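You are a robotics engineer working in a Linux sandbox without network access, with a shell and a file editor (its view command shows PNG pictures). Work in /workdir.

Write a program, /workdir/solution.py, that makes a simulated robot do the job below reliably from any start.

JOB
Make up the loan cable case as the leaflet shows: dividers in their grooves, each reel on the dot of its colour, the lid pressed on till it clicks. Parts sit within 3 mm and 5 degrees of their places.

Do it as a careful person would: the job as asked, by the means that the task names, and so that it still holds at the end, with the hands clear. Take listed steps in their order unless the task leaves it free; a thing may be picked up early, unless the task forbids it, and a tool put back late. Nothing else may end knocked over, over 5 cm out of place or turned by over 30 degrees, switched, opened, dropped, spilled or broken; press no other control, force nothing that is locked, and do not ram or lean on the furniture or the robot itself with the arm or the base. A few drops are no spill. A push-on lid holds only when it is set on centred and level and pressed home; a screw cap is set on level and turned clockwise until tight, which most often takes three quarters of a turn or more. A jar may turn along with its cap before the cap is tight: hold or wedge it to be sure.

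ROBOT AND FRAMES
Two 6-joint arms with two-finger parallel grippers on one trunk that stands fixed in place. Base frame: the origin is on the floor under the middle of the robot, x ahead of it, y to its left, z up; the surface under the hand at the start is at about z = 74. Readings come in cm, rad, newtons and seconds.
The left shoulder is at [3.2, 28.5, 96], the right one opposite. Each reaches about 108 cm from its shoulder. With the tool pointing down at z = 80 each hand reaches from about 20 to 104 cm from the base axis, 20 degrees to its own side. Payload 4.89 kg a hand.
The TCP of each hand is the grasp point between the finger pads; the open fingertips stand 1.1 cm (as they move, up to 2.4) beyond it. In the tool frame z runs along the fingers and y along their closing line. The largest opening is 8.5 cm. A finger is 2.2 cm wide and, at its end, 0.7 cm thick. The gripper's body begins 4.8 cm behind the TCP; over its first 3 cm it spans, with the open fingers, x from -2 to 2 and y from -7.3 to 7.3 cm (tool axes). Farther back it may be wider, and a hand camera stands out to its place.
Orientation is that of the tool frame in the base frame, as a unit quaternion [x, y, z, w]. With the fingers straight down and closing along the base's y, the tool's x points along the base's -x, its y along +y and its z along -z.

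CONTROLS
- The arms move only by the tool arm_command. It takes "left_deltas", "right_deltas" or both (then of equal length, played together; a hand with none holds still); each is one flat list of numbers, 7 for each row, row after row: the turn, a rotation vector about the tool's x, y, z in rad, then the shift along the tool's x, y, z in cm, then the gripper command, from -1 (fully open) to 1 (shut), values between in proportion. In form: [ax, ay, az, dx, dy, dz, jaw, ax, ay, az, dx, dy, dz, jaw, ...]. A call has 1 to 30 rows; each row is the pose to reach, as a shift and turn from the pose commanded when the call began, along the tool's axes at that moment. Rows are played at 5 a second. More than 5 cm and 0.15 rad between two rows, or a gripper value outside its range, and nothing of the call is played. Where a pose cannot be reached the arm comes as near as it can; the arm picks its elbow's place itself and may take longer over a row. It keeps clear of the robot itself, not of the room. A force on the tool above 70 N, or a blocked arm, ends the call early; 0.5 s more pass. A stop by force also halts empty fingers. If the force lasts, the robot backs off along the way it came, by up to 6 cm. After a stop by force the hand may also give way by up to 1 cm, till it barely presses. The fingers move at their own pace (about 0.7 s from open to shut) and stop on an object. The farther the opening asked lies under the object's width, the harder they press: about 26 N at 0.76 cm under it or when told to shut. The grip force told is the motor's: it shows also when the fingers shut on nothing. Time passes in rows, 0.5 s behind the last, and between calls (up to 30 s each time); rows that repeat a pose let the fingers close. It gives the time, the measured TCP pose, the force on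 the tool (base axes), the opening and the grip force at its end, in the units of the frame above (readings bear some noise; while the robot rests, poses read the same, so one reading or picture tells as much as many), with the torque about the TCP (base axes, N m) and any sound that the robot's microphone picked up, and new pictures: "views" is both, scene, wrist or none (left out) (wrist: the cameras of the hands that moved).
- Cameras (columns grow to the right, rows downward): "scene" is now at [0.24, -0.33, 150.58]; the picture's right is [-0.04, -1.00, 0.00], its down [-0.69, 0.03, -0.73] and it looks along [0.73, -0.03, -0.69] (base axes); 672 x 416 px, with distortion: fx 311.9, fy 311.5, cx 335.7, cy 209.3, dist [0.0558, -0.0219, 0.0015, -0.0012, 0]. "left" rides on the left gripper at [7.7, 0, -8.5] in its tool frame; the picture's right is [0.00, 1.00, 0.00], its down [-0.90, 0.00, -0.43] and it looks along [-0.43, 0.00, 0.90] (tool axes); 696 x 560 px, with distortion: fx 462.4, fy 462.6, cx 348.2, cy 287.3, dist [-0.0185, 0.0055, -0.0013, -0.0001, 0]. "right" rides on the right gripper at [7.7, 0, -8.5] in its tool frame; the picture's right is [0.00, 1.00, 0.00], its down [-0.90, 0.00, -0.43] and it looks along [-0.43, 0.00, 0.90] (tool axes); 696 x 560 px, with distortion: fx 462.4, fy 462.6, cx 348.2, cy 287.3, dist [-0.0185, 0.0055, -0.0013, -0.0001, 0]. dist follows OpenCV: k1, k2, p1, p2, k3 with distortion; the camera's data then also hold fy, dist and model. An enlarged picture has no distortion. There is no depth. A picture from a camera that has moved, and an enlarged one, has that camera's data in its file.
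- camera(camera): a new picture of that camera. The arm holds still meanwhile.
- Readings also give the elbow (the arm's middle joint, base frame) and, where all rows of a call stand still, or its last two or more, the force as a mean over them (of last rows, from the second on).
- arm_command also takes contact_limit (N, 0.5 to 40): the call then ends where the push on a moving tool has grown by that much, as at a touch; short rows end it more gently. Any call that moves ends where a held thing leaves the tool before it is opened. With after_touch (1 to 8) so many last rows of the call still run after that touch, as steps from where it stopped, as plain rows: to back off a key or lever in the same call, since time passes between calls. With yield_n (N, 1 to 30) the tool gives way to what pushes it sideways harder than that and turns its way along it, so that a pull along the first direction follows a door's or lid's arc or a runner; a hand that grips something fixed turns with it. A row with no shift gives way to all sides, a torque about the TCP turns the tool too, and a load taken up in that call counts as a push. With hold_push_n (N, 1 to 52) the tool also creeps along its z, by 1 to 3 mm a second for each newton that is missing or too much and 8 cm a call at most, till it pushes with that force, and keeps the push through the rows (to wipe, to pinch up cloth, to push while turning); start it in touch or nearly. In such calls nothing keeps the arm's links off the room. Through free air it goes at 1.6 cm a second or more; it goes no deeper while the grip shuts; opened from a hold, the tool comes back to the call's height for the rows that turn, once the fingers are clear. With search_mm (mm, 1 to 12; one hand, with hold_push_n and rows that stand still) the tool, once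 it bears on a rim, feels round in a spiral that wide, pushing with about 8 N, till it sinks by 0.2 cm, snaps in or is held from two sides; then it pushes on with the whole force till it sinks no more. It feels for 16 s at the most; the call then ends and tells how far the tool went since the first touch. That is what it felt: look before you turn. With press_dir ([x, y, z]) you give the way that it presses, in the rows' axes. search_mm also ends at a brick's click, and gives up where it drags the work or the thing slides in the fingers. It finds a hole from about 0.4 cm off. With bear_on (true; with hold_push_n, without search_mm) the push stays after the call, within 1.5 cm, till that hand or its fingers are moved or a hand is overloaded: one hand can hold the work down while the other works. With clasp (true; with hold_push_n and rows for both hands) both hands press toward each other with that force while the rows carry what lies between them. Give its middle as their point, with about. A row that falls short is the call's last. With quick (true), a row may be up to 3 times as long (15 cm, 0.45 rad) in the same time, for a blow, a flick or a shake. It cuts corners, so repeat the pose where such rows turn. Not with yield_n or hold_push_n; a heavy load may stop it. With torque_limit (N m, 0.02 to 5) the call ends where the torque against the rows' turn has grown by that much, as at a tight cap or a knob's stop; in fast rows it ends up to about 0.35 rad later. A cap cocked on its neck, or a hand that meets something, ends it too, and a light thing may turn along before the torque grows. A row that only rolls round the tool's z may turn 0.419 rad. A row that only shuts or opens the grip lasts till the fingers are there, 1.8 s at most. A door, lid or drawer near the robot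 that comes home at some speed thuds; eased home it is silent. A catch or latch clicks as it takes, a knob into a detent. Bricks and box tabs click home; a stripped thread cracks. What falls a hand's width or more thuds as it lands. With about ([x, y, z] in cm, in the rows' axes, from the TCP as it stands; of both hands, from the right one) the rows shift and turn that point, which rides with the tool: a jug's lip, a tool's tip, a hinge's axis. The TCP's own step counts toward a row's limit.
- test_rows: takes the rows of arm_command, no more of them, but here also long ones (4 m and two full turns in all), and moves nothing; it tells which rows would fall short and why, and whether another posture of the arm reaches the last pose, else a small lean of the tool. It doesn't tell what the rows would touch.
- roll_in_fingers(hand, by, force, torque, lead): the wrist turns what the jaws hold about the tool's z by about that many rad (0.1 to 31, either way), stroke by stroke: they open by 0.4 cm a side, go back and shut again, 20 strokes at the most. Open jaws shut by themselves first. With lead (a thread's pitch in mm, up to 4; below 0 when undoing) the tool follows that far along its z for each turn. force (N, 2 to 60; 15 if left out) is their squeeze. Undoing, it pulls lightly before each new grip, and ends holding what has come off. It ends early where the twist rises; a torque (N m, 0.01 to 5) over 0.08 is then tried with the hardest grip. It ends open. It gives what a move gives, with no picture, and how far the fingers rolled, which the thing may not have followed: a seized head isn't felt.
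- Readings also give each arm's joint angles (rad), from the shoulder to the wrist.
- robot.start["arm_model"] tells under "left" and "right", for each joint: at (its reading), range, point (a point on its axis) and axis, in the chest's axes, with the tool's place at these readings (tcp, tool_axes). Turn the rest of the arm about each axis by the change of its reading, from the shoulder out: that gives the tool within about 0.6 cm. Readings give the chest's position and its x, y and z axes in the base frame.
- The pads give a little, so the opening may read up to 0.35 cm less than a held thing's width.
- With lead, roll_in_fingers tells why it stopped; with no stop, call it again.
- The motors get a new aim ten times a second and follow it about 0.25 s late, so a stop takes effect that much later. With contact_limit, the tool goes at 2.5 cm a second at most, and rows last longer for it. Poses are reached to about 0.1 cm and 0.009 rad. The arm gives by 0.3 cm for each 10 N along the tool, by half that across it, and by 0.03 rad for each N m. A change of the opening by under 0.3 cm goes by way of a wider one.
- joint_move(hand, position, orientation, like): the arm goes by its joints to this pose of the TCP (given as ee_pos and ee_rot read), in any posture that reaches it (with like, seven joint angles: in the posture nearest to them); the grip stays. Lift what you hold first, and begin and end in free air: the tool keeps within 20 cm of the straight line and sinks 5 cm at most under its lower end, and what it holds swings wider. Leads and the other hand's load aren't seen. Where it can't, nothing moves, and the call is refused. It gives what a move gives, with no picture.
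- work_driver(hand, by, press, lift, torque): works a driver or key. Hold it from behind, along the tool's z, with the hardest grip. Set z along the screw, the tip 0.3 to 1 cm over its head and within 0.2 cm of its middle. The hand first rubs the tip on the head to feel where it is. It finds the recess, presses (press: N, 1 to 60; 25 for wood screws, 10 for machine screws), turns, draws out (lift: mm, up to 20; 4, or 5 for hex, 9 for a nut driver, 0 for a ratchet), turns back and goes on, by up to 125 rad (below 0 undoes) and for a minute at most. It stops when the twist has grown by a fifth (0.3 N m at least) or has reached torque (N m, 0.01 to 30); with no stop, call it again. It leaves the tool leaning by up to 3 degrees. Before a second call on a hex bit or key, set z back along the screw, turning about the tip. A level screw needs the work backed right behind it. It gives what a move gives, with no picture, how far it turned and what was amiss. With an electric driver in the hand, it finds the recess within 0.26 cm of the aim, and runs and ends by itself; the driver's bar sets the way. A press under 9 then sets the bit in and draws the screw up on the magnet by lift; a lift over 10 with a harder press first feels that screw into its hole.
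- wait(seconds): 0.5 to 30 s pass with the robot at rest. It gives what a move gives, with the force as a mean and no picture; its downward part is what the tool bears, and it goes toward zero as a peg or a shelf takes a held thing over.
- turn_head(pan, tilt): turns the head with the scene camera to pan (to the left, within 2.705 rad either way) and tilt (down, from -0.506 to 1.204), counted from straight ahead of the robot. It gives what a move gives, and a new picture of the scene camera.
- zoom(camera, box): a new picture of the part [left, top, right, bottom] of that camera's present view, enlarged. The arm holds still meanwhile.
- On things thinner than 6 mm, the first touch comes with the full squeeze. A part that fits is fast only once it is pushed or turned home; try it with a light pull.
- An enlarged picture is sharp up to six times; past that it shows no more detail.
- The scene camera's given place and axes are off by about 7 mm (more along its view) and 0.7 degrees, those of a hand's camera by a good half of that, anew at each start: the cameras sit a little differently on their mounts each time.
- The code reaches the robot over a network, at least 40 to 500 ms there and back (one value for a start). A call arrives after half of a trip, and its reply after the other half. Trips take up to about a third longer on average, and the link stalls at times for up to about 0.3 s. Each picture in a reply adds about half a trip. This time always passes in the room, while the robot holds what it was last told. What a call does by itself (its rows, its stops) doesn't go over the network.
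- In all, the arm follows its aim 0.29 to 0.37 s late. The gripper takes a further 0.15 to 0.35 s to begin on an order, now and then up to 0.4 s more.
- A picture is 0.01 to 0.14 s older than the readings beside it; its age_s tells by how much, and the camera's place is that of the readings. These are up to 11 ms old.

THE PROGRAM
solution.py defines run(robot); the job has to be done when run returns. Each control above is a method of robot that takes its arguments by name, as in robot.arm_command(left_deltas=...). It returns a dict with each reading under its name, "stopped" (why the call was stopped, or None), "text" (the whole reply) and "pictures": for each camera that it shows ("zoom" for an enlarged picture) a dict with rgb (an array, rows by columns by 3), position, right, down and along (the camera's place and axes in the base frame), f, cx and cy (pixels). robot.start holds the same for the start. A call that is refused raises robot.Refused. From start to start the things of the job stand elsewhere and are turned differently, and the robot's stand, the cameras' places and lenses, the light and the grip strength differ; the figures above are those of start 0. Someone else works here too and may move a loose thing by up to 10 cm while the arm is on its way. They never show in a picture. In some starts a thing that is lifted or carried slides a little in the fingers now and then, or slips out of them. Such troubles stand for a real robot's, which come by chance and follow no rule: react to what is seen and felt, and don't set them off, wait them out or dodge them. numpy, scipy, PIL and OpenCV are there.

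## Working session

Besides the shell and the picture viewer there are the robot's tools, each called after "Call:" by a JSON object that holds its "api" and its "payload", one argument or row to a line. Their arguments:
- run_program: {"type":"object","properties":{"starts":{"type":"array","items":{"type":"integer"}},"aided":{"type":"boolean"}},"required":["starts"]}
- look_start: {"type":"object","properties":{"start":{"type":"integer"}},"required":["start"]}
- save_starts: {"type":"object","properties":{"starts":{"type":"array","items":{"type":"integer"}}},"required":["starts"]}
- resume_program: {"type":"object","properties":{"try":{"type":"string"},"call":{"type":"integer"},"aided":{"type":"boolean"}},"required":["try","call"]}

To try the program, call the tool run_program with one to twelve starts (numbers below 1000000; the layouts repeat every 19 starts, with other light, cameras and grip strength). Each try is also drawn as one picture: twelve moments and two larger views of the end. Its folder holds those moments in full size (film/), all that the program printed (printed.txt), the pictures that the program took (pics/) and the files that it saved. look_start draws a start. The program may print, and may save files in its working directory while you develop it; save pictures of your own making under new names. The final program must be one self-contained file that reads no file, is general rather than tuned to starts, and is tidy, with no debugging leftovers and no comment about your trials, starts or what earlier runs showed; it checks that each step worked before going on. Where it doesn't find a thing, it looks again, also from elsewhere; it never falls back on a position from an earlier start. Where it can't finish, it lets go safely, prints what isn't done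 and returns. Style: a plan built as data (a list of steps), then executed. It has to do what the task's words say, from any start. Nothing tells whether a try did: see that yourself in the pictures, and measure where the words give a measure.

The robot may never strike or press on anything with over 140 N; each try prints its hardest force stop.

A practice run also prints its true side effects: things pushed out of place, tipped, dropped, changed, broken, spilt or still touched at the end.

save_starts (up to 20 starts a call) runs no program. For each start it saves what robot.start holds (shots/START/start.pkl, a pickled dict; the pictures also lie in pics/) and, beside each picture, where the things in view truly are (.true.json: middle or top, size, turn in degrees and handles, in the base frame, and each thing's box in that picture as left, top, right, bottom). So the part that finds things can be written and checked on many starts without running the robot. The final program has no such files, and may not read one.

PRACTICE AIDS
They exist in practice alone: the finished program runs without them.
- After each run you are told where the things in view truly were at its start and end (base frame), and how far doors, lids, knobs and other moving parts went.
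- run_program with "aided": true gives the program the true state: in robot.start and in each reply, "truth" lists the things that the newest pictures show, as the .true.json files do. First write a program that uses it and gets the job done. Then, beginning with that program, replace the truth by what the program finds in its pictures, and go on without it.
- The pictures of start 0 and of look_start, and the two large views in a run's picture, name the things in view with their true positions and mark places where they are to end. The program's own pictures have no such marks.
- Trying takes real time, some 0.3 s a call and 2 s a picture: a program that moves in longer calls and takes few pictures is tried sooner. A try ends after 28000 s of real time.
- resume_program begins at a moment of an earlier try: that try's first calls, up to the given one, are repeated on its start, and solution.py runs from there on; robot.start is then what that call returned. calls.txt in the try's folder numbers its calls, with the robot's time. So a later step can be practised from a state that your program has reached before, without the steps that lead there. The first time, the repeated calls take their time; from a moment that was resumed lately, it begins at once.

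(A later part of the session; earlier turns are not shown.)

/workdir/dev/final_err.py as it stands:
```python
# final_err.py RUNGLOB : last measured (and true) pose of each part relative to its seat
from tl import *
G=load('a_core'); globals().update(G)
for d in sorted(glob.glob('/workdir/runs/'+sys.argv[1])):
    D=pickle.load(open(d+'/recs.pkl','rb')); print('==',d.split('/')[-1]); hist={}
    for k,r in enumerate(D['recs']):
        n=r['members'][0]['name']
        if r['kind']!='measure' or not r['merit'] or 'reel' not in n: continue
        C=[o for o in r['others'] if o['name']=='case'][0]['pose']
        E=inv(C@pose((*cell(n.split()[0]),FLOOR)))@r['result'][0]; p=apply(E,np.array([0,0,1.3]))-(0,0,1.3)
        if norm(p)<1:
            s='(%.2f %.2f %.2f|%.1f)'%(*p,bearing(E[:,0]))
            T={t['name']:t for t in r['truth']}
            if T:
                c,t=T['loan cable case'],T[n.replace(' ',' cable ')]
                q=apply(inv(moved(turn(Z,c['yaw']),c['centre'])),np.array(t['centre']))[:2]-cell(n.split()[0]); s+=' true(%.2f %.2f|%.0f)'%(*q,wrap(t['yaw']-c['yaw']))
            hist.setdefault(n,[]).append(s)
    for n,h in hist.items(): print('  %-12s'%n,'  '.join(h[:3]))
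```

```bash
cd /workdir/dev && python final_err.py '014_*' | cut -c1-170; awk '$1>196 && $1<335' ../runs/014_start16/out.txt | cut -c1-210
```

```text
== 014_start12
  white reel   (0.18 -0.01 0.07|-0.6) true(0.05 0.04|0)  (0.17 -0.03 0.05|0.0) true(0.05 0.04|0)
  green reel   (0.09 -0.12 0.04|1.5) true(0.04 -0.11|2)  (0.08 -0.13 0.06|2.3) true(0.04 -0.11|2)
  yellow reel  (0.01 0.10 -0.00|0.5) true(-0.02 0.06|0)  (0.00 0.12 -0.00|0.8) true(-0.02 0.06|0)
  red reel     (0.01 -0.06 0.12|-3.2) true(-0.03 0.03|-3)  (0.01 -0.02 0.04|-3.5) true(-0.03 0.03|-3)
  orange reel  (-0.06 0.01 0.01|-0.2) true(-0.08 -0.03|-1)  (-0.06 0.00 -0.03|-0.6) true(-0.08 -0.03|-1)
  blue reel    (0.15 0.06 0.06|1.7) true(0.13 0.05|0)  (0.14 0.06 0.04|0.6) true(0.13 0.05|0)
== 014_start14
  white reel   (0.17 0.00 0.02|-0.2) true(0.20 -0.09|0)  (0.16 -0.06 0.07|0.4) true(0.10 -0.07|0)
  green reel   (0.08 0.07 -0.03|-0.3) true(0.11 -0.03|-1)  (0.06 0.07 0.02|0.3) true(0.04 0.09|-1)
  yellow reel  (-0.16 0.01 0.03|1.2) true(-0.10 -0.04|0)  (-0.19 -0.01 0.04|1.7) true(-0.19 -0.01|0)
  red reel     (-0.16 -0.13 0.12|0.3) true(-0.06 -0.12|1)  (-0.12 -0.09 0.01|0.3) true(-0.15 -0.10|1)
  orange reel  (-0.00 -0.11 0.04|-0.9) true(-0.04 -0.09|-2)  (0.00 -0.11 0.01|-0.4) true(-0.04 -0.09|-2)
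  blue reel    (-0.01 0.04 -0.00|1.9) true(-0.10 0.07|1)  (-0.05 0.05 0.02|1.6) true(-0.10 0.07|1)
== 014_start15
  white reel   (-0.01 0.13 0.08|0.4) true(-0.10 0.16|0)  (-0.02 0.13 0.00|0.2) true(-0.10 0.16|0)
  green reel   (0.01 0.03 0.07|-0.3) true(0.06 0.07|0)  (-0.02 0.04 -0.01|0.3) true(0.06 0.07|0)
  yellow reel  (0.01 -0.09 0.11|-0.0) true(0.02 -0.01|0)  (-0.04 -0.04 0.01|0.6) true(0.02 -0.01|0)
  red reel     (0.02 -0.14 0.08|-1.0) true(0.08 -0.09|0)  (0.04 -0.13 0.01|-0.7) true(0.08 -0.09|0)
  orange reel  (0.01 0.12 0.07|0.1) true(0.05 0.23|0)  (-0.05 0.15 -0.07|0.0) true(0.05 0.23|0)
  blue reel    (0.04 0.08 0.06|0.2) true(0.10 0.04|-1)  (0.00 0.08 0.01|0.2) true(0.10 0.04|-1)
== 014_start16
  white reel   (-0.16 -0.10 0.02|1.6) true(-0.17 -0.18|1)  (-0.15 -0.12 0.02|1.0) true(-0.17 -0.18|1)
  green reel   (0.29 -0.08 0.00|-1.1) true(0.31 -0.14|-1)  (0.28 -0.11 0.10|-0.8) true(0.31 -0.14|-1)  (0.29 -0.10 0.11|-0.7) true(0.31 -0.14|-1)
  yellow reel  (-0.03 -0.11 0.06|0.5) true(-0.12 -0.15|0)  (-0.05 -0.10 0.06|0.5) true(-0.12 -0.15|0)
  red reel     (-0.08 0.03 0.07|-1.8) true(-0.06 0.02|-1)  (-0.07 0.04 0.02|-1.5) true(-0.06 0.02|-1)
  orange reel  (-0.05 0.04 0.04|-0.2) true(-0.09 0.08|-1)  (-0.06 0.05 0.04|-0.2) true(-0.09 0.08|-1)
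  blue reel    (-0.13 0.03 0.07|1.0) true(-0.09 -0.07|0)  (-0.11 -0.00 0.08|0.6) true(-0.09 -0.07|0)
== 014_start17
  white reel   (0.01 -0.06 0.01|-0.6) true(-0.12 -0.05|0)  (-0.04 -0.08 0.07|-0.1) true(-0.12 -0.05|0)
  green reel   (0.09 0.01 -0.08|-0.2) true(0.01 -0.02|1)  (0.06 -0.06 0.06|1.1) true(0.01 -0.02|1)
  yellow reel  (-0.06 0.04 0.06|0.0) true(-0.16 -0.01|0)  (-0.09 0.02 0.04|0.7) true(-0.16 -0.01|0)
  red reel     (0.02 -0.05 -0.10|-0.9) true(-0.04 -0.01|1)  (-0.03 -0.06 0.06|-0.1) true(-0.04 -0.01|1)
  orange reel  (0.10 -0.01 0.06|0.6) true(0.09 0.03|0)  (0.04 -0.01 0.01|0.6) true(0.09 0.03|0)
  blue reel    (0.03 0.08 0.05|0.8) true(0.12 0.05|1)  (0.06 0.11 0.03|1.6) true(0.12 0.05|1)
== 014_start18
  white reel   (0.03 -0.00 0.06|-0.4) true(0.07 0.03|0)  (0.03 -0.01 -0.02|0.5) true(0.07 0.03|0)
  green reel   (0.09 0.05 0.10|-0.3) true(0.12 0.08|0)  (0.07 0.10 -0.04|0.1) true(0.12 0.08|0)
  yellow reel  (-0.10 0.06 0.09|-3.3) true(-0.03 0.12|-5)  (-0.12 0.07 -0.03|-3.7) true(-0.03 0.12|-5)
  red reel     (-0.32 0.27 0.07|0.3) true(-0.30 0.36|1)  (-0.34 0.29 -0.01|1.0) true(-0.30 0.36|1)  (-0.31 0.27 0.04|1.0) true(-0.30 0.36|1)
  orange reel  (-0.10 -0.07 0.14|2.0) true(-0.03 0.02|2)  (-0.15 -0.01 -0.06|1.9) true(-0.03 0.02|2)
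  blue reel    (0.03 -0.04 0.08|0.7) true(0.13 -0.02|0)  (-0.02 -0.06 -0.06|1.0) true(0.13 -0.02|0)
 197.9     play#93 l 16  [74.14 26.84 83.09] yaw -83 [-0.  0.] e [ 0.06  0.12 -0.09] 0.4 w 2.4 F [-0.7, 0.4, 0.2]  
 199.3   measure#70 first short divider sup 0.98 n 136 share 0.95 bal 3.6 [74.39 24.52 76.55] err [0.09 0.02 0.05] yaw -0.3 tilt 0.3/0
 201.4     play#96 l 2  [74.09 26.62 81.26] yaw -83 [-1. -0.] e [-0.01 -0.08  0.07] 0.3 w 2.4 F [0.4, 0.0, 1.4]  
 204.0     play#97 l 8 {'contact_limit': 3} [74.07 26.65 78.73] yaw -83 [-0. -0.] e [-0.05 -0.05  0.04] 0.3 w 2.4 F [0.2, 0.6, 0.1]  
 205.9     play#98 l 3  [74.07 26.65 78.75] yaw -83 [-0. -0.] e [-0.05 -0.05  0.06] 0.3 w 0.29 F [-0.3, 0.6, -0.1]  
 207.6     play#99 l 4  [74.03 26.64 83.28] yaw -83 [-0. -0.] e [-0.09 -0.06 -0.01] 0.3 w 0.29 F [0.0, 0.7, -1.7]  
 211.6     play#100 l 15  [82.61 -4.19 82.52] yaw -10 [ 0. -0.] e [-0.29 -0.14  0.12] 0.5 w 0.29 F [-0.5, -0.1, 0.3]  
 216.1     play#101 r 18  [ 81.79 -17.07  96.69] yaw 77 [  0. -27.] e [-0.08 -0.01 -0.09] 0.6 w 8.5 F [-0.1, -0.3, -0.3]  
 217.6   measure#71 first short divider sup 0.90 n 172 share 0.93 bal 23.8 [84.66 -4.53 80.34] err [-0.04  0.07  0.04] yaw -0.8 tilt 0.6/0
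 217.6   measure#72 first short divider sup 0.90 n 173 share 0.93 bal 23.8 [84.66 -4.53 80.34] err [-0.04  0.07  0.04] yaw -0.8 tilt 0.5/0
 217.6   measure#73 first short divider sup 0.89 n 170 share 0.93 bal 23.8 [84.66 -4.53 80.34] err [-0.04  0.07  0.04] yaw -0.8 tilt 0.6/0
 217.6   measure#74 case sup 0.72 n 610 share 0.88 bal 80.4 [85.68 -1.14 75.8 ] err [ 0.08 -0.04  0.  ] yaw -0.5 tilt 0.0/0
 221.6     play#105 l 8  [83.33 -4.01 81.54] yaw -10 [0. 0.] e [ 0.28  0.08 -0.02] 0.4 w 0.29 F [0.8, -0.3, 0.2]  
 221.6   settle [ 0.27 -0.13 -0.02] [-0.11 -0.15 -0.34]
 224.3     play#106 l 9  [82.91 -4.1  81.63] yaw -10 [0. 0.] e [0.12 0.06 0.05] 0.6 w 0.29 F [-0.5, -0.3, 0.2]  
 224.3   settle [-0.13  0.03  0.07] [-0.13 -0.38  0.11]
 227.0     play#107 l 9  [83.08 -4.09 81.48] yaw -10 [ 0. -0.] e [ 0.17  0.06 -0.04] 0.3 w 0.29 F [0.9, -0.4, 0.2]  
 227.0   settle [ 0.03 -0.   -0.08] [-0.07  0.3   0.23]
 228.6     play#108 l 3 {'contact_limit': 5} [83.07 -4.16 80.59] yaw -10 [ 0. -0.] e [ 0.16 -0.01  0.05] 0.3 w 0.29 F [-0.1, -0.2, -0.8]  
 230.0   measure#75 first short divider sup 0.85 n 155 share 0.91 bal 21.7 [85.09 -4.48 78.4 ] err [-0.11  0.02  0.1 ] yaw -0.3 tilt 0.5/0
 230.0   measure#76 first short divider sup 0.85 n 155 share 0.91 bal 21.7 [85.09 -4.48 78.4 ] err [-0.11  0.02  0.1 ] yaw -0.3 tilt 0.5/0
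 230.0   measure#77 first short divider sup 0.86 n 155 share 0.91 bal 21.7 [85.09 -4.48 78.4 ] err [-0.11  0.02  0.1 ] yaw -0.3 tilt 0.5/0
 230.0   measure#78 case sup 0.69 n 517 share 0.90 bal 66.6 [85.78 -1.17 75.8 ] err [0.08 0.03 0.  ] yaw -0.2 tilt 0.0/0
 230.0   STAGE first short divider 2.6 [-0.1  -0.05  0.1 ] [-0.03 -0.51 -0.15]
 234.4     play#112 l 10 {'contact_limit': 5} [83.09 -4.1  77.94] yaw -10 [ 0. -0.] e [0.18 0.05 0.57] 0.3 w 0.29 F [-0.3, 0.0, 0.4] stopped in row 10 (left hand): the force on the tool changed by as much as  
 235.8   measure#79 first short divider sup 0.89 n 106 share 0.91 bal 17.9 [84.98 -4.39 75.76] err [-0.22  0.11  0.06] yaw -0.3 tilt 0.9/0
 235.8   measure#80 first short divider sup 0.86 n 101 share 0.91 bal 18.1 [85.   -4.39 75.76] err [-0.2   0.11  0.06] yaw -0.3 tilt 0.9/0
 235.8   measure#81 first short divider sup 0.84 n 97 share 0.91 bal 18.1 [85.03 -4.39 75.76] err [-0.17  0.11  0.06] yaw -0.3 tilt 0.9/0
 235.8   measure#82 case sup 0.65 n 416 share 0.87 bal 52.6 [85.88 -1.19 75.8 ] err [0.08 0.01 0.  ] yaw 0.1 tilt 0.0/0
 235.8   STAGE first short divider 0 [-0.33  0.03  0.06] [ 0.03 -0.86 -0.37]
 235.8 >> The first short divider caught on its way in; lifting it again.
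 238.9     play#116 l 3  [83.09 -4.05 82.4 ] yaw -10 [-0. -0.] e [ 0.18  0.1  -0.01] 0.2 w 0.29 F [-1.0, 0.1, -0.7]  
 240.4   measure#83 first short divider sup 0.90 n 163 share 0.93 bal 23.3 [85.1  -4.36 80.18] err [-0.1   0.04  0.08] yaw -0.5 tilt 0.9/0
 240.4   measure#84 first short divider sup 0.90 n 163 share 0.93 bal 23.3 [85.1  -4.36 80.18] err [-0.1   0.04  0.08] yaw -0.5 tilt 0.9/0
 240.4   measure#85 first short divider sup 0.90 n 163 share 0.93 bal 23.3 [85.1  -4.36 80.18] err [-0.1   0.04  0.08] yaw -0.5 tilt 0.9/0
 240.4   measure#86 case sup 0.71 n 609 share 0.86 bal 82.4 [85.88 -1.15 75.8 ] err [ 0.08 -0.05  0.  ] yaw -0.2 tilt 0.0/0
 244.4     play#120 l 8  [83.42 -4.06 81.53] yaw -10 [-0.  1.] e [ 0.13  0.06 -0.04] 0.6 w 0.29 F [0.1, -0.3, 0.3]  
 244.4   settle [ 0.12 -0.08 -0.04] [ 0.2  -0.49 -0.2 ]
 247.1     play#121 l 9  [83.42 -4.15 81.73] yaw -10 [0. 0.] e [0.24 0.02 0.12] 0.3 w 0.29 F [0.2, 0.4, -0.3]  
 247.1   settle [0.13 0.01 0.16] [-0.2   0.24 -0.09]
 249.8     play#122 l 9  [83.28 -4.12 81.45] yaw -10 [0. 0.] e [ 0.22  0.02 -0.02] 0.3 w 0.29 F [-0.4, 0.2, 0.3]  
 249.8   settle [-0.01  0.   -0.12] [0.02 0.1  0.02]
 251.3     play#123 l 3 {'contact_limit': 5} [83.26 -4.12 80.59] yaw -10 [0. 0.] e [0.2  0.02 0.04] 0.3 w 0.29 F [-0.1, 0.2, -0.2]  
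 252.8   measure#87 first short divider sup 0.92 n 158 share 0.91 bal 23.1 [85.21 -4.42 77.94] err [-0.09  0.08  0.04] yaw -0.2 tilt 0.7/2
 252.8   measure#88 first short divider sup 0.91 n 158 share 0.91 bal 23.2 [85.21 -4.42 77.94] err [-0.09  0.08  0.04] yaw -0.2 tilt 0.8/2
 252.8   measure#89 first short divider sup 0.91 n 158 share 0.91 bal 23.1 [85.21 -4.42 77.94] err [-0.09  0.08  0.04] yaw -0.2 tilt 0.7/2
 252.8   measure#90 case sup 0.69 n 516 share 0.90 bal 67.0 [85.94 -1.16 75.8 ] err [0.14 0.04 0.  ] yaw -0.1 tilt 0.0/0
 252.8   STAGE first short divider 2.6 [-0.15 -0.01 -0.36] [ 0.06  0.73 -0.12]
 256.7     play#127 l 8 {'contact_limit': 5} [83.26 -4.16 78.33] yaw -10 [ 0. -0.] e [ 0.2  -0.02  0.55] 0.4 w 0.29 F [0.0, 0.4, 0.3] stopped in row 8 (left hand): the force on the tool changed by as much as w 
 258.2   measure#91 first short divider sup 0.90 n 118 share 0.92 bal 19.4 [85.06 -4.34 75.79] err [-0.24  0.06  0.09] yaw -0.1 tilt 0.5/0
 258.2   measure#92 first short divider sup 0.90 n 119 share 0.93 bal 19.4 [85.06 -4.34 75.79] err [-0.24  0.06  0.09] yaw -0.1 tilt 0.5/0
 258.2   measure#93 first short divider sup 0.89 n 116 share 0.92 bal 19.6 [85.11 -4.35 75.79] err [-0.19  0.05  0.09] yaw -0.1 tilt 0.6/0
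 258.2   measure#94 case sup 0.60 n 394 share 0.85 bal 56.6 [85.93 -1.19 75.8 ] err [0.13 0.01 0.  ] yaw 0.0 tilt 0.0/0
 258.2   STAGE first short divider 0 [-0.31  0.08  0.09] [ 0.01 -0.5  -0.13]
 258.2 >> The first short divider caught on its way in; lifting it again.
 261.1     play#131 l 3  [83.17 -4.11 82.67] yaw -10 [0. 0.] e [ 0.11  0.03 -0.08] 0.2 w 0.29 F [0.4, -0.4, 0.2]  
 262.6   measure#95 first short divider sup 0.89 n 165 share 0.93 bal 25.7 [85.14 -4.41 80.05] err [-0.06  0.09  0.05] yaw -0.2 tilt 0.3/1
 262.6   measure#96 first short divider sup 0.89 n 166 share 0.93 bal 25.7 [85.14 -4.41 80.05] err [-0.06  0.09  0.05] yaw -0.2 tilt 0.3/1
 262.6   measure#97 first short divider sup 0.89 n 165 share 0.93 bal 25.7 [85.14 -4.41 80.05] err [-0.06  0.09  0.05] yaw -0.2 tilt 0.4/1
 262.6   measure#98 case sup 0.67 n 583 share 0.88 bal 82.7 [85.91 -1.16 75.8 ] err [0.11 0.04 0.  ] yaw -0.2 tilt 0.0/0
 266.4     play#135 l 8  [83.52 -4.06 81.9 ] yaw -10 [0. 1.] e [ 0.15  0.07 -0.07] 0.5 w 0.29 F [-0.4, 0.3, 0.5]  
 266.4   settle [ 0.13 -0.09 -0.06] [-0.03 -0.49 -0.13]
 269.2     play#136 l 9  [83.47 -4.21 81.93] yaw -10 [0. 1.] e [ 0.23 -0.02 -0.1 ] 0.3 w 0.29 F [-0.5, 1.0, 0.4]  
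 269.2   settle [ 0.11  0.07 -0.04] [ 0.14  0.18 -0.02]
 271.9     play#137 l 9  [83.37 -3.98 81.94] yaw -10 [0. 1.] e [ 0.21  0.13 -0.12] 0.5 w 0.29 F [-0.5, 0.9, 0.7]  
 271.9   settle [-0.03 -0.14 -0.03] [-0.11 -0.14 -0.02]
 273.4     play#138 l 3 {'contact_limit': 5} [83.35 -3.98 80.93] yaw -10 [0. 1.] e [ 0.19  0.13 -0.11] 0.6 w 0.29 F [0.0, 0.9, 0.6]  
 274.9   measure#99 first short divider sup 0.87 n 156 share 0.91 bal 24.0 [85.3  -4.29 78.34] err [-0.1   0.01  0.04] yaw -0.2 tilt 0.2/1
 274.9   measure#100 first short divider sup 0.87 n 156 share 0.91 bal 24.0 [85.3  -4.29 78.34] err [-0.1   0.01  0.04] yaw -0.2 tilt 0.2/1
 274.9   measure#101 first short divider sup 0.88 n 155 share 0.91 bal 24.0 [85.3  -4.29 78.34] err [-0.1   0.01  0.04] yaw -0.2 tilt 0.1/1
 274.9   measure#102 case sup 0.67 n 518 share 0.87 bal 71.2 [85.94 -1.19 75.8 ] err [0.14 0.01 0.  ] yaw -0.1 tilt 0.0/0
 274.9   STAGE first short divider 2.6 [-0.09  0.16  0.04] [-0.07  0.11 -0.11]
 279.1     play#142 l 9 {'contact_limit': 5} [83.4  -4.01 78.31] yaw -10 [0. 1.] e [0.24 0.1  0.42] 0.2 w 0.29 F [0.1, -0.2, 0.7] stopped in row 9 (left hand): the force on the tool changed by as much as w 
 280.5   measure#103 first short divider sup 0.92 n 123 share 0.92 bal 20.0 [85.26 -4.32 75.76] err [-0.14  0.08  0.06] yaw -0.1 tilt 0.9/0
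 280.5   measure#104 first short divider sup 0.92 n 122 share 0.92 bal 20.1 [85.26 -4.32 75.76] err [-0.14  0.08  0.06] yaw -0.1 tilt 0.9/0
 280.5   measure#105 first short divider sup 0.92 n 123 share 0.92 bal 20.0 [85.26 -4.32 75.76] err [-0.14  0.08  0.06] yaw -0.1 tilt 0.9/0
 280.5   measure#106 case sup 0.60 n 395 share 0.84 bal 56.5 [86.07 -1.15 75.8 ] err [ 0.07 -0.05  0.  ] yaw -1.0 tilt 0.0/0
 280.5   STAGE first short divider 0 [-0.24  0.06  0.06] [ 0.04 -0.88 -0.11]
 280.5 >> The first short divider caught on its way in; lifting it again.
 283.3     play#146 l 3  [83.44 -4.04 82.8 ] yaw -10 [0. 1.] e [0.28 0.07 0.02] 0.2 w 0.29 F [0.4, 0.2, -0.1]  
 283.3 >> Trying again: the first short divider does not go in.
 285.9     play#148 l 1  [83.43 -4.02 83.3 ] yaw -10 [1. 1.] e [0.27 0.09 0.01] 0.2 w 0.29 F [0.1, 1.0, -0.1]  
 289.8     play#149 l 15  [74.32 26.85 83.3 ] yaw -83 [-0. -0.] e [0.2  0.15 0.01] 0.3 w 0.29 F [0.0, 0.3, -1.4]  
 291.9     play#150 r 6  [85.36 -3.7  94.94] yaw 76 [ 0. -1.] e [-0.06  0.04 -0.08] 0.3 w 8.5 F [1.0, 0.4, 0.0]  
 298.3     play#153 r 17  [81.75  0.38 94.73] yaw -21 [ 0. -7.] e [ 0.1  -0.14  0.11] 0.3 w 8.5 F [-1.3, -0.6, 0.4]  
 299.7   measure#107 case sup 0.96 n 1479 share 0.93 bal 111.4 [86.01 -1.13 75.8 ] err [ 0.01 -0.03  0.  ] yaw 0.0 tilt 0.0/0
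 299.7   LOCATE case True err [ 0.01 -0.03  0.  ] yaw 0.0 tilt 0.0/0
 304.2     play#156 r 14  [ 57.87 -38.05  97.74] yaw -0 [-0. -0.] e [-0.13 -0.05 -0.26] 0.3 w 8.5 F [0.1, -0.2, -0.5]  
 308.1     play#157 l 15  [83.5  -4.2  82.57] yaw -9 [0. 1.] e [-0.08 -0.03 -0.23] 0.4 w 0.29 F [-0.4, 1.0, 0.7]  
 312.5     play#158 r 17  [ 82.47 -16.21  96.65] yaw 76 [  0. -26.] e [ 0.01  0.24 -0.08] 0.2 w 8.5 F [-0.7, 0.0, 0.4]  
 313.9   measure#108 first short divider sup 0.92 n 170 share 0.93 bal 24.4 [85.48 -4.4  79.94] err [-0.02  0.1   0.04] yaw -0.4 tilt 0.3/1
 313.9   measure#109 first short divider sup 0.92 n 170 share 0.93 bal 24.5 [85.48 -4.4  79.94] err [-0.02  0.1   0.04] yaw -0.4 tilt 0.3/1
 313.9   measure#110 first short divider sup 0.92 n 170 share 0.93 bal 24.5 [85.48 -4.4  79.94] err [-0.02  0.1   0.04] yaw -0.4 tilt 0.3/1
 313.9   measure#111 case sup 0.74 n 671 share 0.92 bal 80.2 [86.11 -1.11 75.8 ] err [ 0.11 -0.01  0.  ] yaw -0.7 tilt 0.0/0
 317.7     play#162 l 8  [83.51 -4.17 82.16] yaw -9 [0. 1.] e [-0.06 -0.07  0.18] 0.3 w 0.29 F [0.5, 0.6, -0.4]  
 317.7   settle [-0.05  0.09  0.18] [ 0.02 -0.28 -0.19]
 320.4     play#163 l 9  [83.59 -4.09 81.95] yaw -9 [0. 1.] e [-0.04 -0.06  0.13] 0.3 w 0.29 F [0.0, -1.4, 0.0]  
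 320.4   settle [ 0.02 -0.01 -0.03] [0.19 0.4  0.26]
 323.1     play#164 l 9  [83.6  -4.09 82.01] yaw -9 [1. 1.] e [-0.01 -0.06  0.17] 0.2 w 0.29 F [1.2, 0.1, 0.1]  
 323.1   settle [ 0.03 -0.01  0.03] [-0.31 -0.14  0.03]
 324.9     play#165 l 4 {'contact_limit': 5} [83.57 -4.03 80.92] yaw -9 [1. 1.] e [-0.04  0.    0.16] 0.2 w 0.29 F [0.9, -0.5, 0.2]  
 326.3   measure#112 first short divider sup 0.86 n 157 share 0.91 bal 22.9 [85.55 -4.35 78.33] err [-0.05  0.05  0.03] yaw -0.7 tilt 0.3/1
 326.3   measure#113 first short divider sup 0.86 n 157 share 0.91 bal 22.8 [85.55 -4.35 78.33] err [-0.05  0.05  0.03] yaw -0.7 tilt 0.3/1
 326.3   measure#114 first short divider sup 0.86 n 157 share 0.91 bal 22.8 [85.55 -4.35 78.33] err [-0.05  0.05  0.03] yaw -0.7 tilt 0.3/1
 326.3   measure#115 case sup 0.74 n 574 share 0.88 bal 69.8 [86.14 -1.16 75.8 ] err [ 0.04 -0.06  0.  ] yaw -0.7 tilt 0.0/0
 326.3   STAGE first short divider 2.6 [-0.05  0.09  0.03] [-0.3   0.1  -0.05]
 330.4     play#169 l 9 {'contact_limit': 5} [83.67 -4.18 78.35] yaw -9 [1. 1.] e [ 0.06 -0.15  0.72] 0.4 w 0.29 F [-0.1, 0.3, 1.6] stopped in row 9 (left hand): the force on the tool changed by as much as w 
 331.9   measure#116 first short divider sup 0.89 n 105 share 0.93 bal 18.7 [85.57 -4.42 75.77] err [-0.13  0.08  0.07] yaw -0.6 tilt 0.4/1
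 331.9   measure#117 first short divider sup 0.89 n 105 share 0.93 bal 18.8 [85.57 -4.42 75.77] err [-0.13  0.08  0.07] yaw -0.6 tilt 0.4/1
 331.9   measure#118 first short divider sup 0.94 n 113 share 0.94 bal 18.7 [85.82 -4.46 75.78] err [0.12 0.04 0.08] yaw -0.6 tilt 0.4/1
 331.9   measure#119 case sup 0.71 n 471 share 0.84 bal 57.7 [86.23 -1.22 75.8 ] err [ 0.13 -0.02  0.  ] yaw -0.4 tilt 0.0/0
 331.9   STAGE first short divider 0 [0.12 0.06 0.08] [ 0.1  -0.43 -0.15]
 334.2     play#173 l 1  [83.66 -4.16 78.38] yaw -9 [0. 1.] e [ 0.05 -0.13  0.09] 0.3 w 0.29 F [-0.7, 0.1, 2.5]  
```

```bash
cd /workdir/dev && f=../runs/014_start18/out.txt; a=$(grep -n "pick yellow" $f | head -1 | cut -d: -f1); b=$(grep -n "pick red" $f | sed -n 2p | cut -d: -f1); sed -n "$a,${b}p" $f | cut -c1-170 | sed 's/measure//; s/play//'
```

```text
 424.2   pick yellow reel right (np.float64(-8.97589838567152), array([-0.,  0.,  0.])) [ 0.   -0.    4.23] (1.6, 3.2, 0.0, False)
 428.5     #226 r 7  [ 70.76 -35.53  82.76] yaw -9 [-0. -0.] e [-0.02 -0.01  0.03] 0.1 w 3.23 F [-0.3, 0.4, 0.0]  
 429.7   #139 yellow reel sup 0.97 n 191 share 0.95 bal 14.3 [ 70.78 -35.51  75.5 ] err [-0.02 -0.01  0.1 ] yaw 0.1 tilt 0.1/0
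 431.2     #229 r 2  [ 70.74 -35.64  80.73] yaw -9 [-0.  0.] e [-0.04 -0.12 -0.05] 0.2 w 3.23 F [0.0, 0.9, -0.9]  
 433.7     #230 r 8 {'contact_limit': 3} [ 70.8  -35.53  78.34] yaw -9 [-0. -0.] e [ 0.02 -0.02  0.06] 0.2 w 3.23 F [-0.9, 0.4, 0.3]  
 435.7     #231 r 3  [ 70.8  -35.53  78.34] yaw -9 [-0. -0.] e [ 0.02 -0.02  0.06] 0.2 w 1.59 F [-0.6, 1.2, -0.7]  
 437.3     #232 r 4  [ 70.74 -35.55  82.91] yaw -9 [-0. -0.] e [-0.04 -0.04  0.03] 0.2 w 1.59 F [-0.4, -0.9, -0.1]  
 442.2     #233 r 19  [81.4   4.93 83.17] yaw 47 [-0.  0.] e [-0.04 -0.04 -0.02] 0.1 w 1.58 F [0.0, 0.1, -0.5]  
 445.4     #234 l 12  [ 68.5   15.16 101.28] yaw -37 [ -0. -26.] e [ 0.36  0.09 -0.01] 0.2 w 8.53 F [0.0, 0.6, 0.3]  
 446.7   #140 yellow reel sup 0.87 n 212 share 0.89 bal 18.5 [81.37  4.89 80.18] err [-0.03 -0.01  0.08] yaw 4.8 tilt 2.1/0
 446.7   #141 yellow reel sup 0.87 n 212 share 0.89 bal 18.5 [81.37  4.89 80.18] err [-0.03 -0.01  0.08] yaw 4.8 tilt 2.1/0
 446.7   #142 yellow reel sup 0.87 n 212 share 0.89 bal 18.5 [81.37  4.89 80.18] err [-0.03 -0.01  0.08] yaw 4.8 tilt 2.2/0
 446.7   #143 case sup 0.82 n 1288 share 0.81 bal 141.7 [77.63 -1.56 75.8 ] err [-0.07 -0.06  0.  ] yaw -0.4 tilt 0.0/0
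 449.9     #238 r 8  [81.52  4.9  82.4 ] yaw 46 [0. 2.] e [ 0.06 -0.09 -0.06] 0.3 w 1.58 F [0.2, -0.7, -0.3]  
 449.9   settle [-0.02  0.11 -0.06] [-0.11 -0.02 -0.29]
 452.5     #239 r 9  [81.43  5.04 82.45] yaw 47 [0. 2.] e [ 0.03 -0.02 -0.06] 0.1 w 1.58 F [0.5, 0.4, -0.7]  
 452.5   settle [ 0.02 -0.05 -0.01] [-0.01  0.02  0.33]
 455.9     #240 r 12 {'contact_limit': 5} [81.51  5.1  78.88] yaw 47 [0. 2.] e [0.11 0.04 0.52] 0.2 w 1.58 F [-0.6, 0.1, 0.2] stopped in row 12 (right hand): the forc
 455.9   STAGE yellow reel 0 [-0.12  0.06  0.07] [0.12 0.07 0.33]
 457.0     #241 r 1  [81.51  5.1  78.87] yaw 47 [0. 2.] e [0.11 0.04 0.06] 0.2 w 1.58 F [-0.4, 0.4, 2.5]  
 459.0     #242 r 3  [81.51  5.1  78.77] yaw 47 [0. 2.] e [ 0.11  0.04 -0.04] 0.2 w 2.96 F [-0.1, 0.3, 1.5]  
 460.4     #243 r 3  [81.55  5.19 82.65] yaw 47 [0. 2.] e [ 0.05  0.02 -0.15] 0.2 w 2.96 F [0.6, -0.4, 0.3]  
 461.7   #144 case sup 0.78 n 1503 share 0.80 bal 162.8 [77.65 -1.52 75.8 ] err [-0.05 -0.02  0.  ] yaw -0.3 tilt 0.0/0
 461.7   #145 yellow reel sup 0.85 n 252 share 0.81 bal 22.6 [81.43  5.04 75.94] err [-0.07  0.04  0.14] yaw 1.4 tilt 0.9/0
 461.7 >> Done: put the yellow reel on its dot.
 465.6     #247 l 12  [58.01 38.05 98.21] yaw 0 [ 0. -0.] e [0.01 0.05 0.21] 0.2 w 8.53 F [-0.1, -0.2, -0.1]  
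 469.8     #248 r 11  [ 81.61 -28.83  87.12] yaw 59 [-0. -1.] e [ 0.28  0.08 -0.05] 0.2 w 8.47 F [-0.1, -0.6, -0.1]  
 475.6     #251 r 17  [ 81.55 -29.74  87.16] yaw -41 [-0.  2.] e [-0.24 -0.12  0.01] 0.1 w 8.47 F [-0.5, 0.5, 0.3]  
 476.8   #146 red reel sup 0.97 n 381 share 0.97 bal 29.4 [ 81.28 -29.07  75.44] err [-0.02  0.03  0.04] yaw -0.3 tilt 0.7/0
 476.8   #147 red reel sup 0.65 n 277 share 0.87 bal 29.7 [ 81.3  -29.08  75.47] err [0.   0.02 0.07] yaw -163.1 tilt 2.3/0
 476.8   #148 red reel sup 0.97 n 381 share 0.97 bal 29.4 [ 81.28 -29.07  75.44] err [-0.02  0.03  0.04] yaw -0.3 tilt 0.7/0
 476.8   #149 red reel sup 0.66 n 282 share 0.86 bal 29.4 [ 81.3  -29.08  75.47] err [0.   0.02 0.07] yaw -168.0 tilt 2.0/0
 476.8   #150 red reel sup 0.97 n 381 share 0.97 bal 29.4 [ 81.28 -29.07  75.43] err [-0.02  0.03  0.03] yaw -0.3 tilt 0.7/0
 476.8   #151 red reel sup 0.64 n 265 share 0.86 bal 29.4 [ 81.3  -29.08  75.47] err [-0.    0.02  0.07] yaw 179.7 tilt 1.8/0
 476.8   SEARCH#152 red reel True [71, 72]
 476.8   #153 red reel sup 0.97 n 383 share 0.97 bal 29.4 [ 81.28 -29.07  75.45] err [-0.02  0.03  0.05] yaw -0.1 tilt 0.0/0
 476.8   LOCATE red reel True err [-0.02  0.03  0.05] yaw -0.1 tilt 0.0/0
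 476.8   pick red reel right (np.float64(-4.065767822075186), array([0., 0., 0.])) [-0.   -0.    4.23] (1.6, 3.2, 0.0, False)
 481.0     #254 r 8  [ 81.31 -29.01  82.84] yaw -4 [ 0. -0.] e [0.03 0.06 0.11] 0.3 w 3.24 F [-0.4, -0.3, -0.3]  
 482.3   #154 red reel sup 0.98 n 177 share 0.98 bal 13.9 [ 81.29 -29.09  75.45] err [-0.01  0.01  0.05] yaw -0.1 tilt 0.1/0
 483.8     #257 r 2  [ 81.27 -29.13  80.74] yaw -4 [ 0. -0.] e [-0.03 -0.04  0.01] 0.3 w 3.24 F [0.8, 0.4, -0.8]  
 486.2     #258 r 8 {'contact_limit': 3} [ 81.23 -29.12  78.17] yaw -4 [ 0. -0.] e [-0.06 -0.03 -0.06] 0.3 w 3.24 F [-0.5, 0.9, -1.0]  
 488.1     #259 r 3  [ 81.24 -29.12  78.16] yaw -4 [0. 0.] e [-0.05 -0.03 -0.07] 0.3 w 1.58 F [-0.7, 0.5, -0.8]  
 489.7     #260 r 4  [ 81.26 -29.11  82.69] yaw -4 [0. 0.] e [-0.03 -0.02 -0.14] 0.3 w 1.58 F [-0.3, 0.4, 0.3]  
 492.7     #261 r 11  [73.95 -7.94 82.89] yaw -33 [0. 0.] e [ 0.05  0.01 -0.17] 0.3 w 1.58 F [-0.2, -1.3, -0.7]  
 496.2     #262 l 13  [70.08 19.21 97.16] yaw -66 [  0. -13.] e [-0.18 -0.04 -0.33] 0.3 w 8.53 F [-0.1, 0.6, 0.3]  
 499.4     #263 l 12  [81.44  1.97 96.66] yaw -127 [  0. -26.] e [-0.06 -0.04 -0.18] 0.4 w 8.53 F [0.1, 0.1, -0.4]  
 500.7   #155 red reel sup 0.90 n 219 share 0.93 bal 19.8 [74.   -7.97 80.26] err [-0.    0.03  0.06] yaw -0.4 tilt 0.4/0
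 500.7   #156 red reel sup 0.90 n 219 share 0.93 bal 19.8 [74.   -7.97 80.26] err [-0.    0.03  0.06] yaw -0.4 tilt 0.3/0
 500.7   #157 red reel sup 0.90 n 219 share 0.93 bal 19.9 [74.   -7.97 80.26] err [-0.    0.03  0.06] yaw -0.4 tilt 0.4/0
 500.7   #158 case sup 0.78 n 1213 share 0.71 bal 153.4 [77.82 -1.54 75.8 ] err [ 0.12 -0.04  0.  ] yaw -0.4 tilt 0.0/0
 503.9     #267 r 8  [73.99 -8.03 82.28] yaw -33 [-0.  1.] e [-0.07 -0.06  0.15] 0.1 w 1.54 F [0.2, 1.1, -0.3]  
 503.9   settle [-0.03  0.09  0.15] [ 0.12  0.01 -0.08]
 506.5     #268 r 9  [74.01 -7.91 82.2 ] yaw -33 [-0.  1.] e [-0.11  0.01  0.21] 0.4 w 1.54 F [-0.6, 0.0, -0.8]  
 506.5   settle [-0.08 -0.02  0.07] [ 0.16 -0.24 -0.08]
 509.2     #269 r 9  [74.08 -7.95 82.09] yaw -33 [0. 0.] e [-0.09  0.02  0.16] 0.3 w 1.54 F [0.2, 0.2, -0.5]  
 509.2   settle [ 0.01 -0.03 -0.04] [-0.12  0.44  0.28]
 512.4     #270 r 12 {'contact_limit': 5} [74.12 -7.96 78.57] yaw -33 [0. 0.] e [-0.05  0.01  0.75] 0.3 w 1.54 F [1.2, 0.4, 0.4] stopped in row 12 (right hand): the f
 512.4   STAGE red reel 0 [0.01 0.08 0.09] [ 0.32 -0.32  0.28]
 513.5     #271 r 1  [74.12 -7.95 78.57] yaw -33 [0. 0.] e [-0.05  0.02  0.09] 0.2 w 1.54 F [-0.2, -1.1, 2.0]  
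 515.3     #272 r 3  [74.11 -7.97 78.47] yaw -33 [0. 0.] e [-0.06  0.   -0.01] 0.3 w 2.86 F [-0.1, -0.1, 0.1]  
 516.7     #273 r 3  [74.11 -7.97 82.63] yaw -33 [0. 0.] e [-0.09 -0.    0.15] 0.3 w 2.89 F [-0.7, -0.1, 0.6]  
 518.0   #159 case sup 0.70 n 1297 share 0.71 bal 178.8 [77.81 -1.55 75.8 ] err [ 0.11 -0.05  0.  ] yaw -0.3 tilt 0.0/0
 518.0   #160 red reel sup 0.84 n 231 share 0.87 bal 22.7 [74.39 -7.69 75.92] err [-0.01  0.01  0.12] yaw -1.0 tilt 1.1/0
 522.3     #277 l 13  [69.25 20.82 97.33] yaw -61 [  0. -13.] e [ 0.04  0.05 -0.03] 0.2 w 8.53 F [0.8, -0.2, -0.4]  
 525.5     #278 l 12  [57.88 37.9  97.95] yaw 0 [0. 0.] e [-0.12 -0.1  -0.05] 0.3 w 8.53 F [0.9, 0.2, 0.3]  
 530.8     #279 r 18  [74.02 -8.55 91.18] yaw 72 [ 0. -0.] e [-0.09  0.03  0.07] 0.2 w 8.5 F [-0.4, -0.6, 0.4]  
 536.5     #282 r 17  [73.54 -7.42 91.09] yaw -23 [ 0. -0.] e [-0.01 -0.1  -0.02] 0.3 w 8.5 F [0.4, 0.6, 0.6]  
 537.8   #161 case sup 0.92 n 2640 share 0.85 bal 217.0 [77.79 -1.52 75.8 ] err [ 0.09 -0.02  0.  ] yaw -0.2 tilt 0.0/0
 537.8   LOCATE case True err [ 0.09 -0.02  0.  ] yaw -0.2 tilt 0.0/0
 537.8   #162 red reel sup 0.94 n 365 share 0.97 bal 29.5 [74.41 -7.67 75.84] err [0.01 0.03 0.04] yaw -0.1 tilt 2.4/0
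 537.8   LOCATE red reel True err [0.01 0.03 0.04] yaw -0.1 tilt 2.4/0
 537.8   pick red reel right (np.float64(17.863688132915314), array([ 0.01,  0.04, -0.  ])) [ 0.   -0.    4.23] (1.6, 3.2, 0.0, False)
```

```bash
cd /workdir/dev && cat t_z.py tl.py | head -120; python t_z.py 014_start16 94r
```

```text
# t_z.py RUN k1 k2 ... : replay measure records and draw enlarged
from tl import *
G=load('a_core'); globals().update(G)
R=Run(G,sys.argv[1]); ims=[]
for k in sys.argv[2:]:
    raw=k.endswith('r'); k=int(k.rstrip('r'))
    members,views,others,r=R.get(k)
    if not raw:
        P=members[0].pose; fit(members,views,others,r['freedom'],r['pivot']); Q=members[0].pose; members[0].pose=P
        ok=measure(members,views,others,r['freedom'],r['pivot']); members[0].pose=Q
        print(k,members[0].name,ok,[fmt(n[2:]) for n in NOTES],Q[:3,3]-P[:3,3]); NOTES.clear()
    for v in views[:4]:
        m=members[0]; px=v.project(apply(m.pose,m.shape.corners)); lo=np.clip(px.min(0)-15,0,v.size); hi=np.clip(px.max(0)+15,0,v.size)
        if (hi-lo).min()<10: continue
        sc=min(5,640/(hi-lo)[0],480/(hi-lo)[1]); sc=max(1,int(sc))
        a=draw(G,v,members,others,sc); a=cv2.getRectSubPix(a,(640,480),tuple(map(float,(lo+hi)/2*sc)))
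        ims.append(255*(a/255.)**.75)
save('d',grid(ims,min(len(ims),3) if len(ims)!=4 else 2))
# test library for offline work
import sys,pickle,time,json
import numpy as np, cv2
np.set_printoptions(precision=2,suppress=True,linewidth=200)
NOTES=[]
def load(*parts):
    g={'NOTE':lambda *a: NOTES.append(a)}
    for p in parts: exec(compile(open(f'/workdir/dev/{p}.py').read(),f'/workdir/dev/{p}.py','exec'),g)
    return g
def save(n,im): cv2.imwrite('/workdir/pics/'+n+'.png',np.ascontiguousarray(np.clip(im,0,255).astype(np.uint8)[...,::-1]) if im.ndim==3 else im)
def grid(ims,cols):
    ims=list(ims)
    while len(ims)%cols: ims.append(ims[0]*0)
    return np.vstack([np.hstack(ims[i:i+cols]) for i in range(0,len(ims),cols)])
def ortho(view,P,w,h,res):
    u,v=np.meshgrid(np.arange(-w/2,w/2+1e-6,res),np.arange(h/2,-h/2-1e-6,-res))
    pts=np.stack([u,v,0*u],-1).reshape(-1,3)@P[:3,:3].T+P[:3,3]
    uv=view.project(pts).reshape(u.shape+(2,)).astype(np.float32)
    return cv2.remap(view.rgb,uv[...,0],uv[...,1],cv2.INTER_CUBIC)
def draw(G,view,members,others,scale=2,crop=None,reach=.12):
    im=np.clip(view.rgb*110/view.balance,0,255).astype(np.uint8); im=cv2.resize(im,None,fx=scale,fy=scale,interpolation=cv2.INTER_CUBIC)
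    m=G['find_marks'](view,members,others,reach); p=view.project(m.points)
    for a,b,w in zip(p,m.pixels,m.weights):
        ok=w>.5 and np.linalg.norm(a-b)<1.5
        cv2.circle(im,tuple(np.round((a+.5)*scale-.5).astype(int)),1,(0,255,255) if ok else (255,0,255),-1)
    if crop:
        c=(view.project(members[0].middle)*scale).astype(int); im=cv2.getRectSubPix(im,crop,tuple(map(float,c)))
    return im
def fmt(n): return ' '.join('%.2f'%x if isinstance(x,float) else str(x) for x in n)
def undump(G,path):
    d=pickle.load(open(path,'rb'))
    def shape(t):
        n=t['name']
        if n=='hand': return G['Shape']([G['Piece'](*p) for p in t['pieces']])
        if n=='case': return G['CASE']
        if n=='stand': return G['STAND']
        if n=='lid': return G['LID']
        if 'long' in n: return G['LONG_DIVIDER']
        if 'short' in n: return G['SHORT_DIVIDER']
        return G['reel_shape'](n.split()[0])
    th=lambda t: G['Thing'](t['name'],shape(t),t['pose'],t['upright'])
    members=[th(t) for t in d['members']]; others=[th(t) for t in d['others']]
    for m in members[1:]:
        if m.local is not None: m.ride(members[0])
    views=[G['View'](v,v['carrier'],np.linalg.inv(v['carrier'])@v['pose'],[th(h) for h in v['hands']],v['balance']) for v in d['views']]
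    return members,views,others,d['truth']
def shares(G,members,views,others):
    out={}
    for vi,view in enumerate(views):
        px=G['lattice']((0,0),view.size,3).reshape(-1,2); depth,paints,index=view.cast(px,members+others)
        for p in {h for m in members for h in m.shape.hues}:
            mine=(paints==p)&(index<len(members))
            if mine.any(): out[vi,p]=(round(float(view.mask(p)[px[mine,1],px[mine,0]].mean()),2),int(mine.sum()))
    return out
import glob,os,functools
class Run:
    def __init__(s,G,path):
        s.G=G; path=path if os.path.isdir(path) else glob.glob('/workdir/runs/'+path)[0]; s.path=path
        d=pickle.load(open(path+'/recs.pkl','rb')); s.meta,s.recs=d['views'],d['recs']
        fs=[f for f in glob.glob(path+'/pics/*.png') if not os.path.basename(f).startswith('000')]
        s.files=sorted(fs,key=lambda f:(int(os.path.basename(f).split('_')[0]),os.path.getmtime(f)))
        s.files=s.files[len(s.files)-len(s.meta):] if len(s.files)>len(s.meta) else s.files
        s.view=functools.lru_cache(12)(s.view)
    def view(s,i):
        G=s.G; v=dict(s.meta[i],rgb=cv2.imread(s.files[i])[...,::-1])
        return G['View'](v,v['carrier'],np.linalg.inv(v['carrier'])@v['pose'],[G['Thing']('hand',G['hand_shape'](w),p) for w,p in v['hands']],v['balance'])
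    def get(s,k):
        G=s.G; r=s.recs[k]
        def shape(n):
            if n=='case': return G['CASE']
            if n=='stand': return G['STAND']
            if n=='lid': return G['LID']
            if 'long' in n: return G['LONG_DIVIDER']
            if 'short' in n: return G['SHORT_DIVIDER']
            return G['reel_shape'](n.split()[0])
        th=lambda t: G['Thing'](t['name'],shape(t['name']),t['pose'],t['upright'])
        members=[th(t) for t in r['members']]; others=[th(t) for t in r['others']]
        for m,y in zip(members[1:],(4.5,0,-4.5)+(0,)*9):
            if m.local is not None: m.ride(members[0])
            else: m.host,m.local=members[0],G['pose']((0,y,2.5))
        return members,[s.view(i) for i in r['views']],others,r
```

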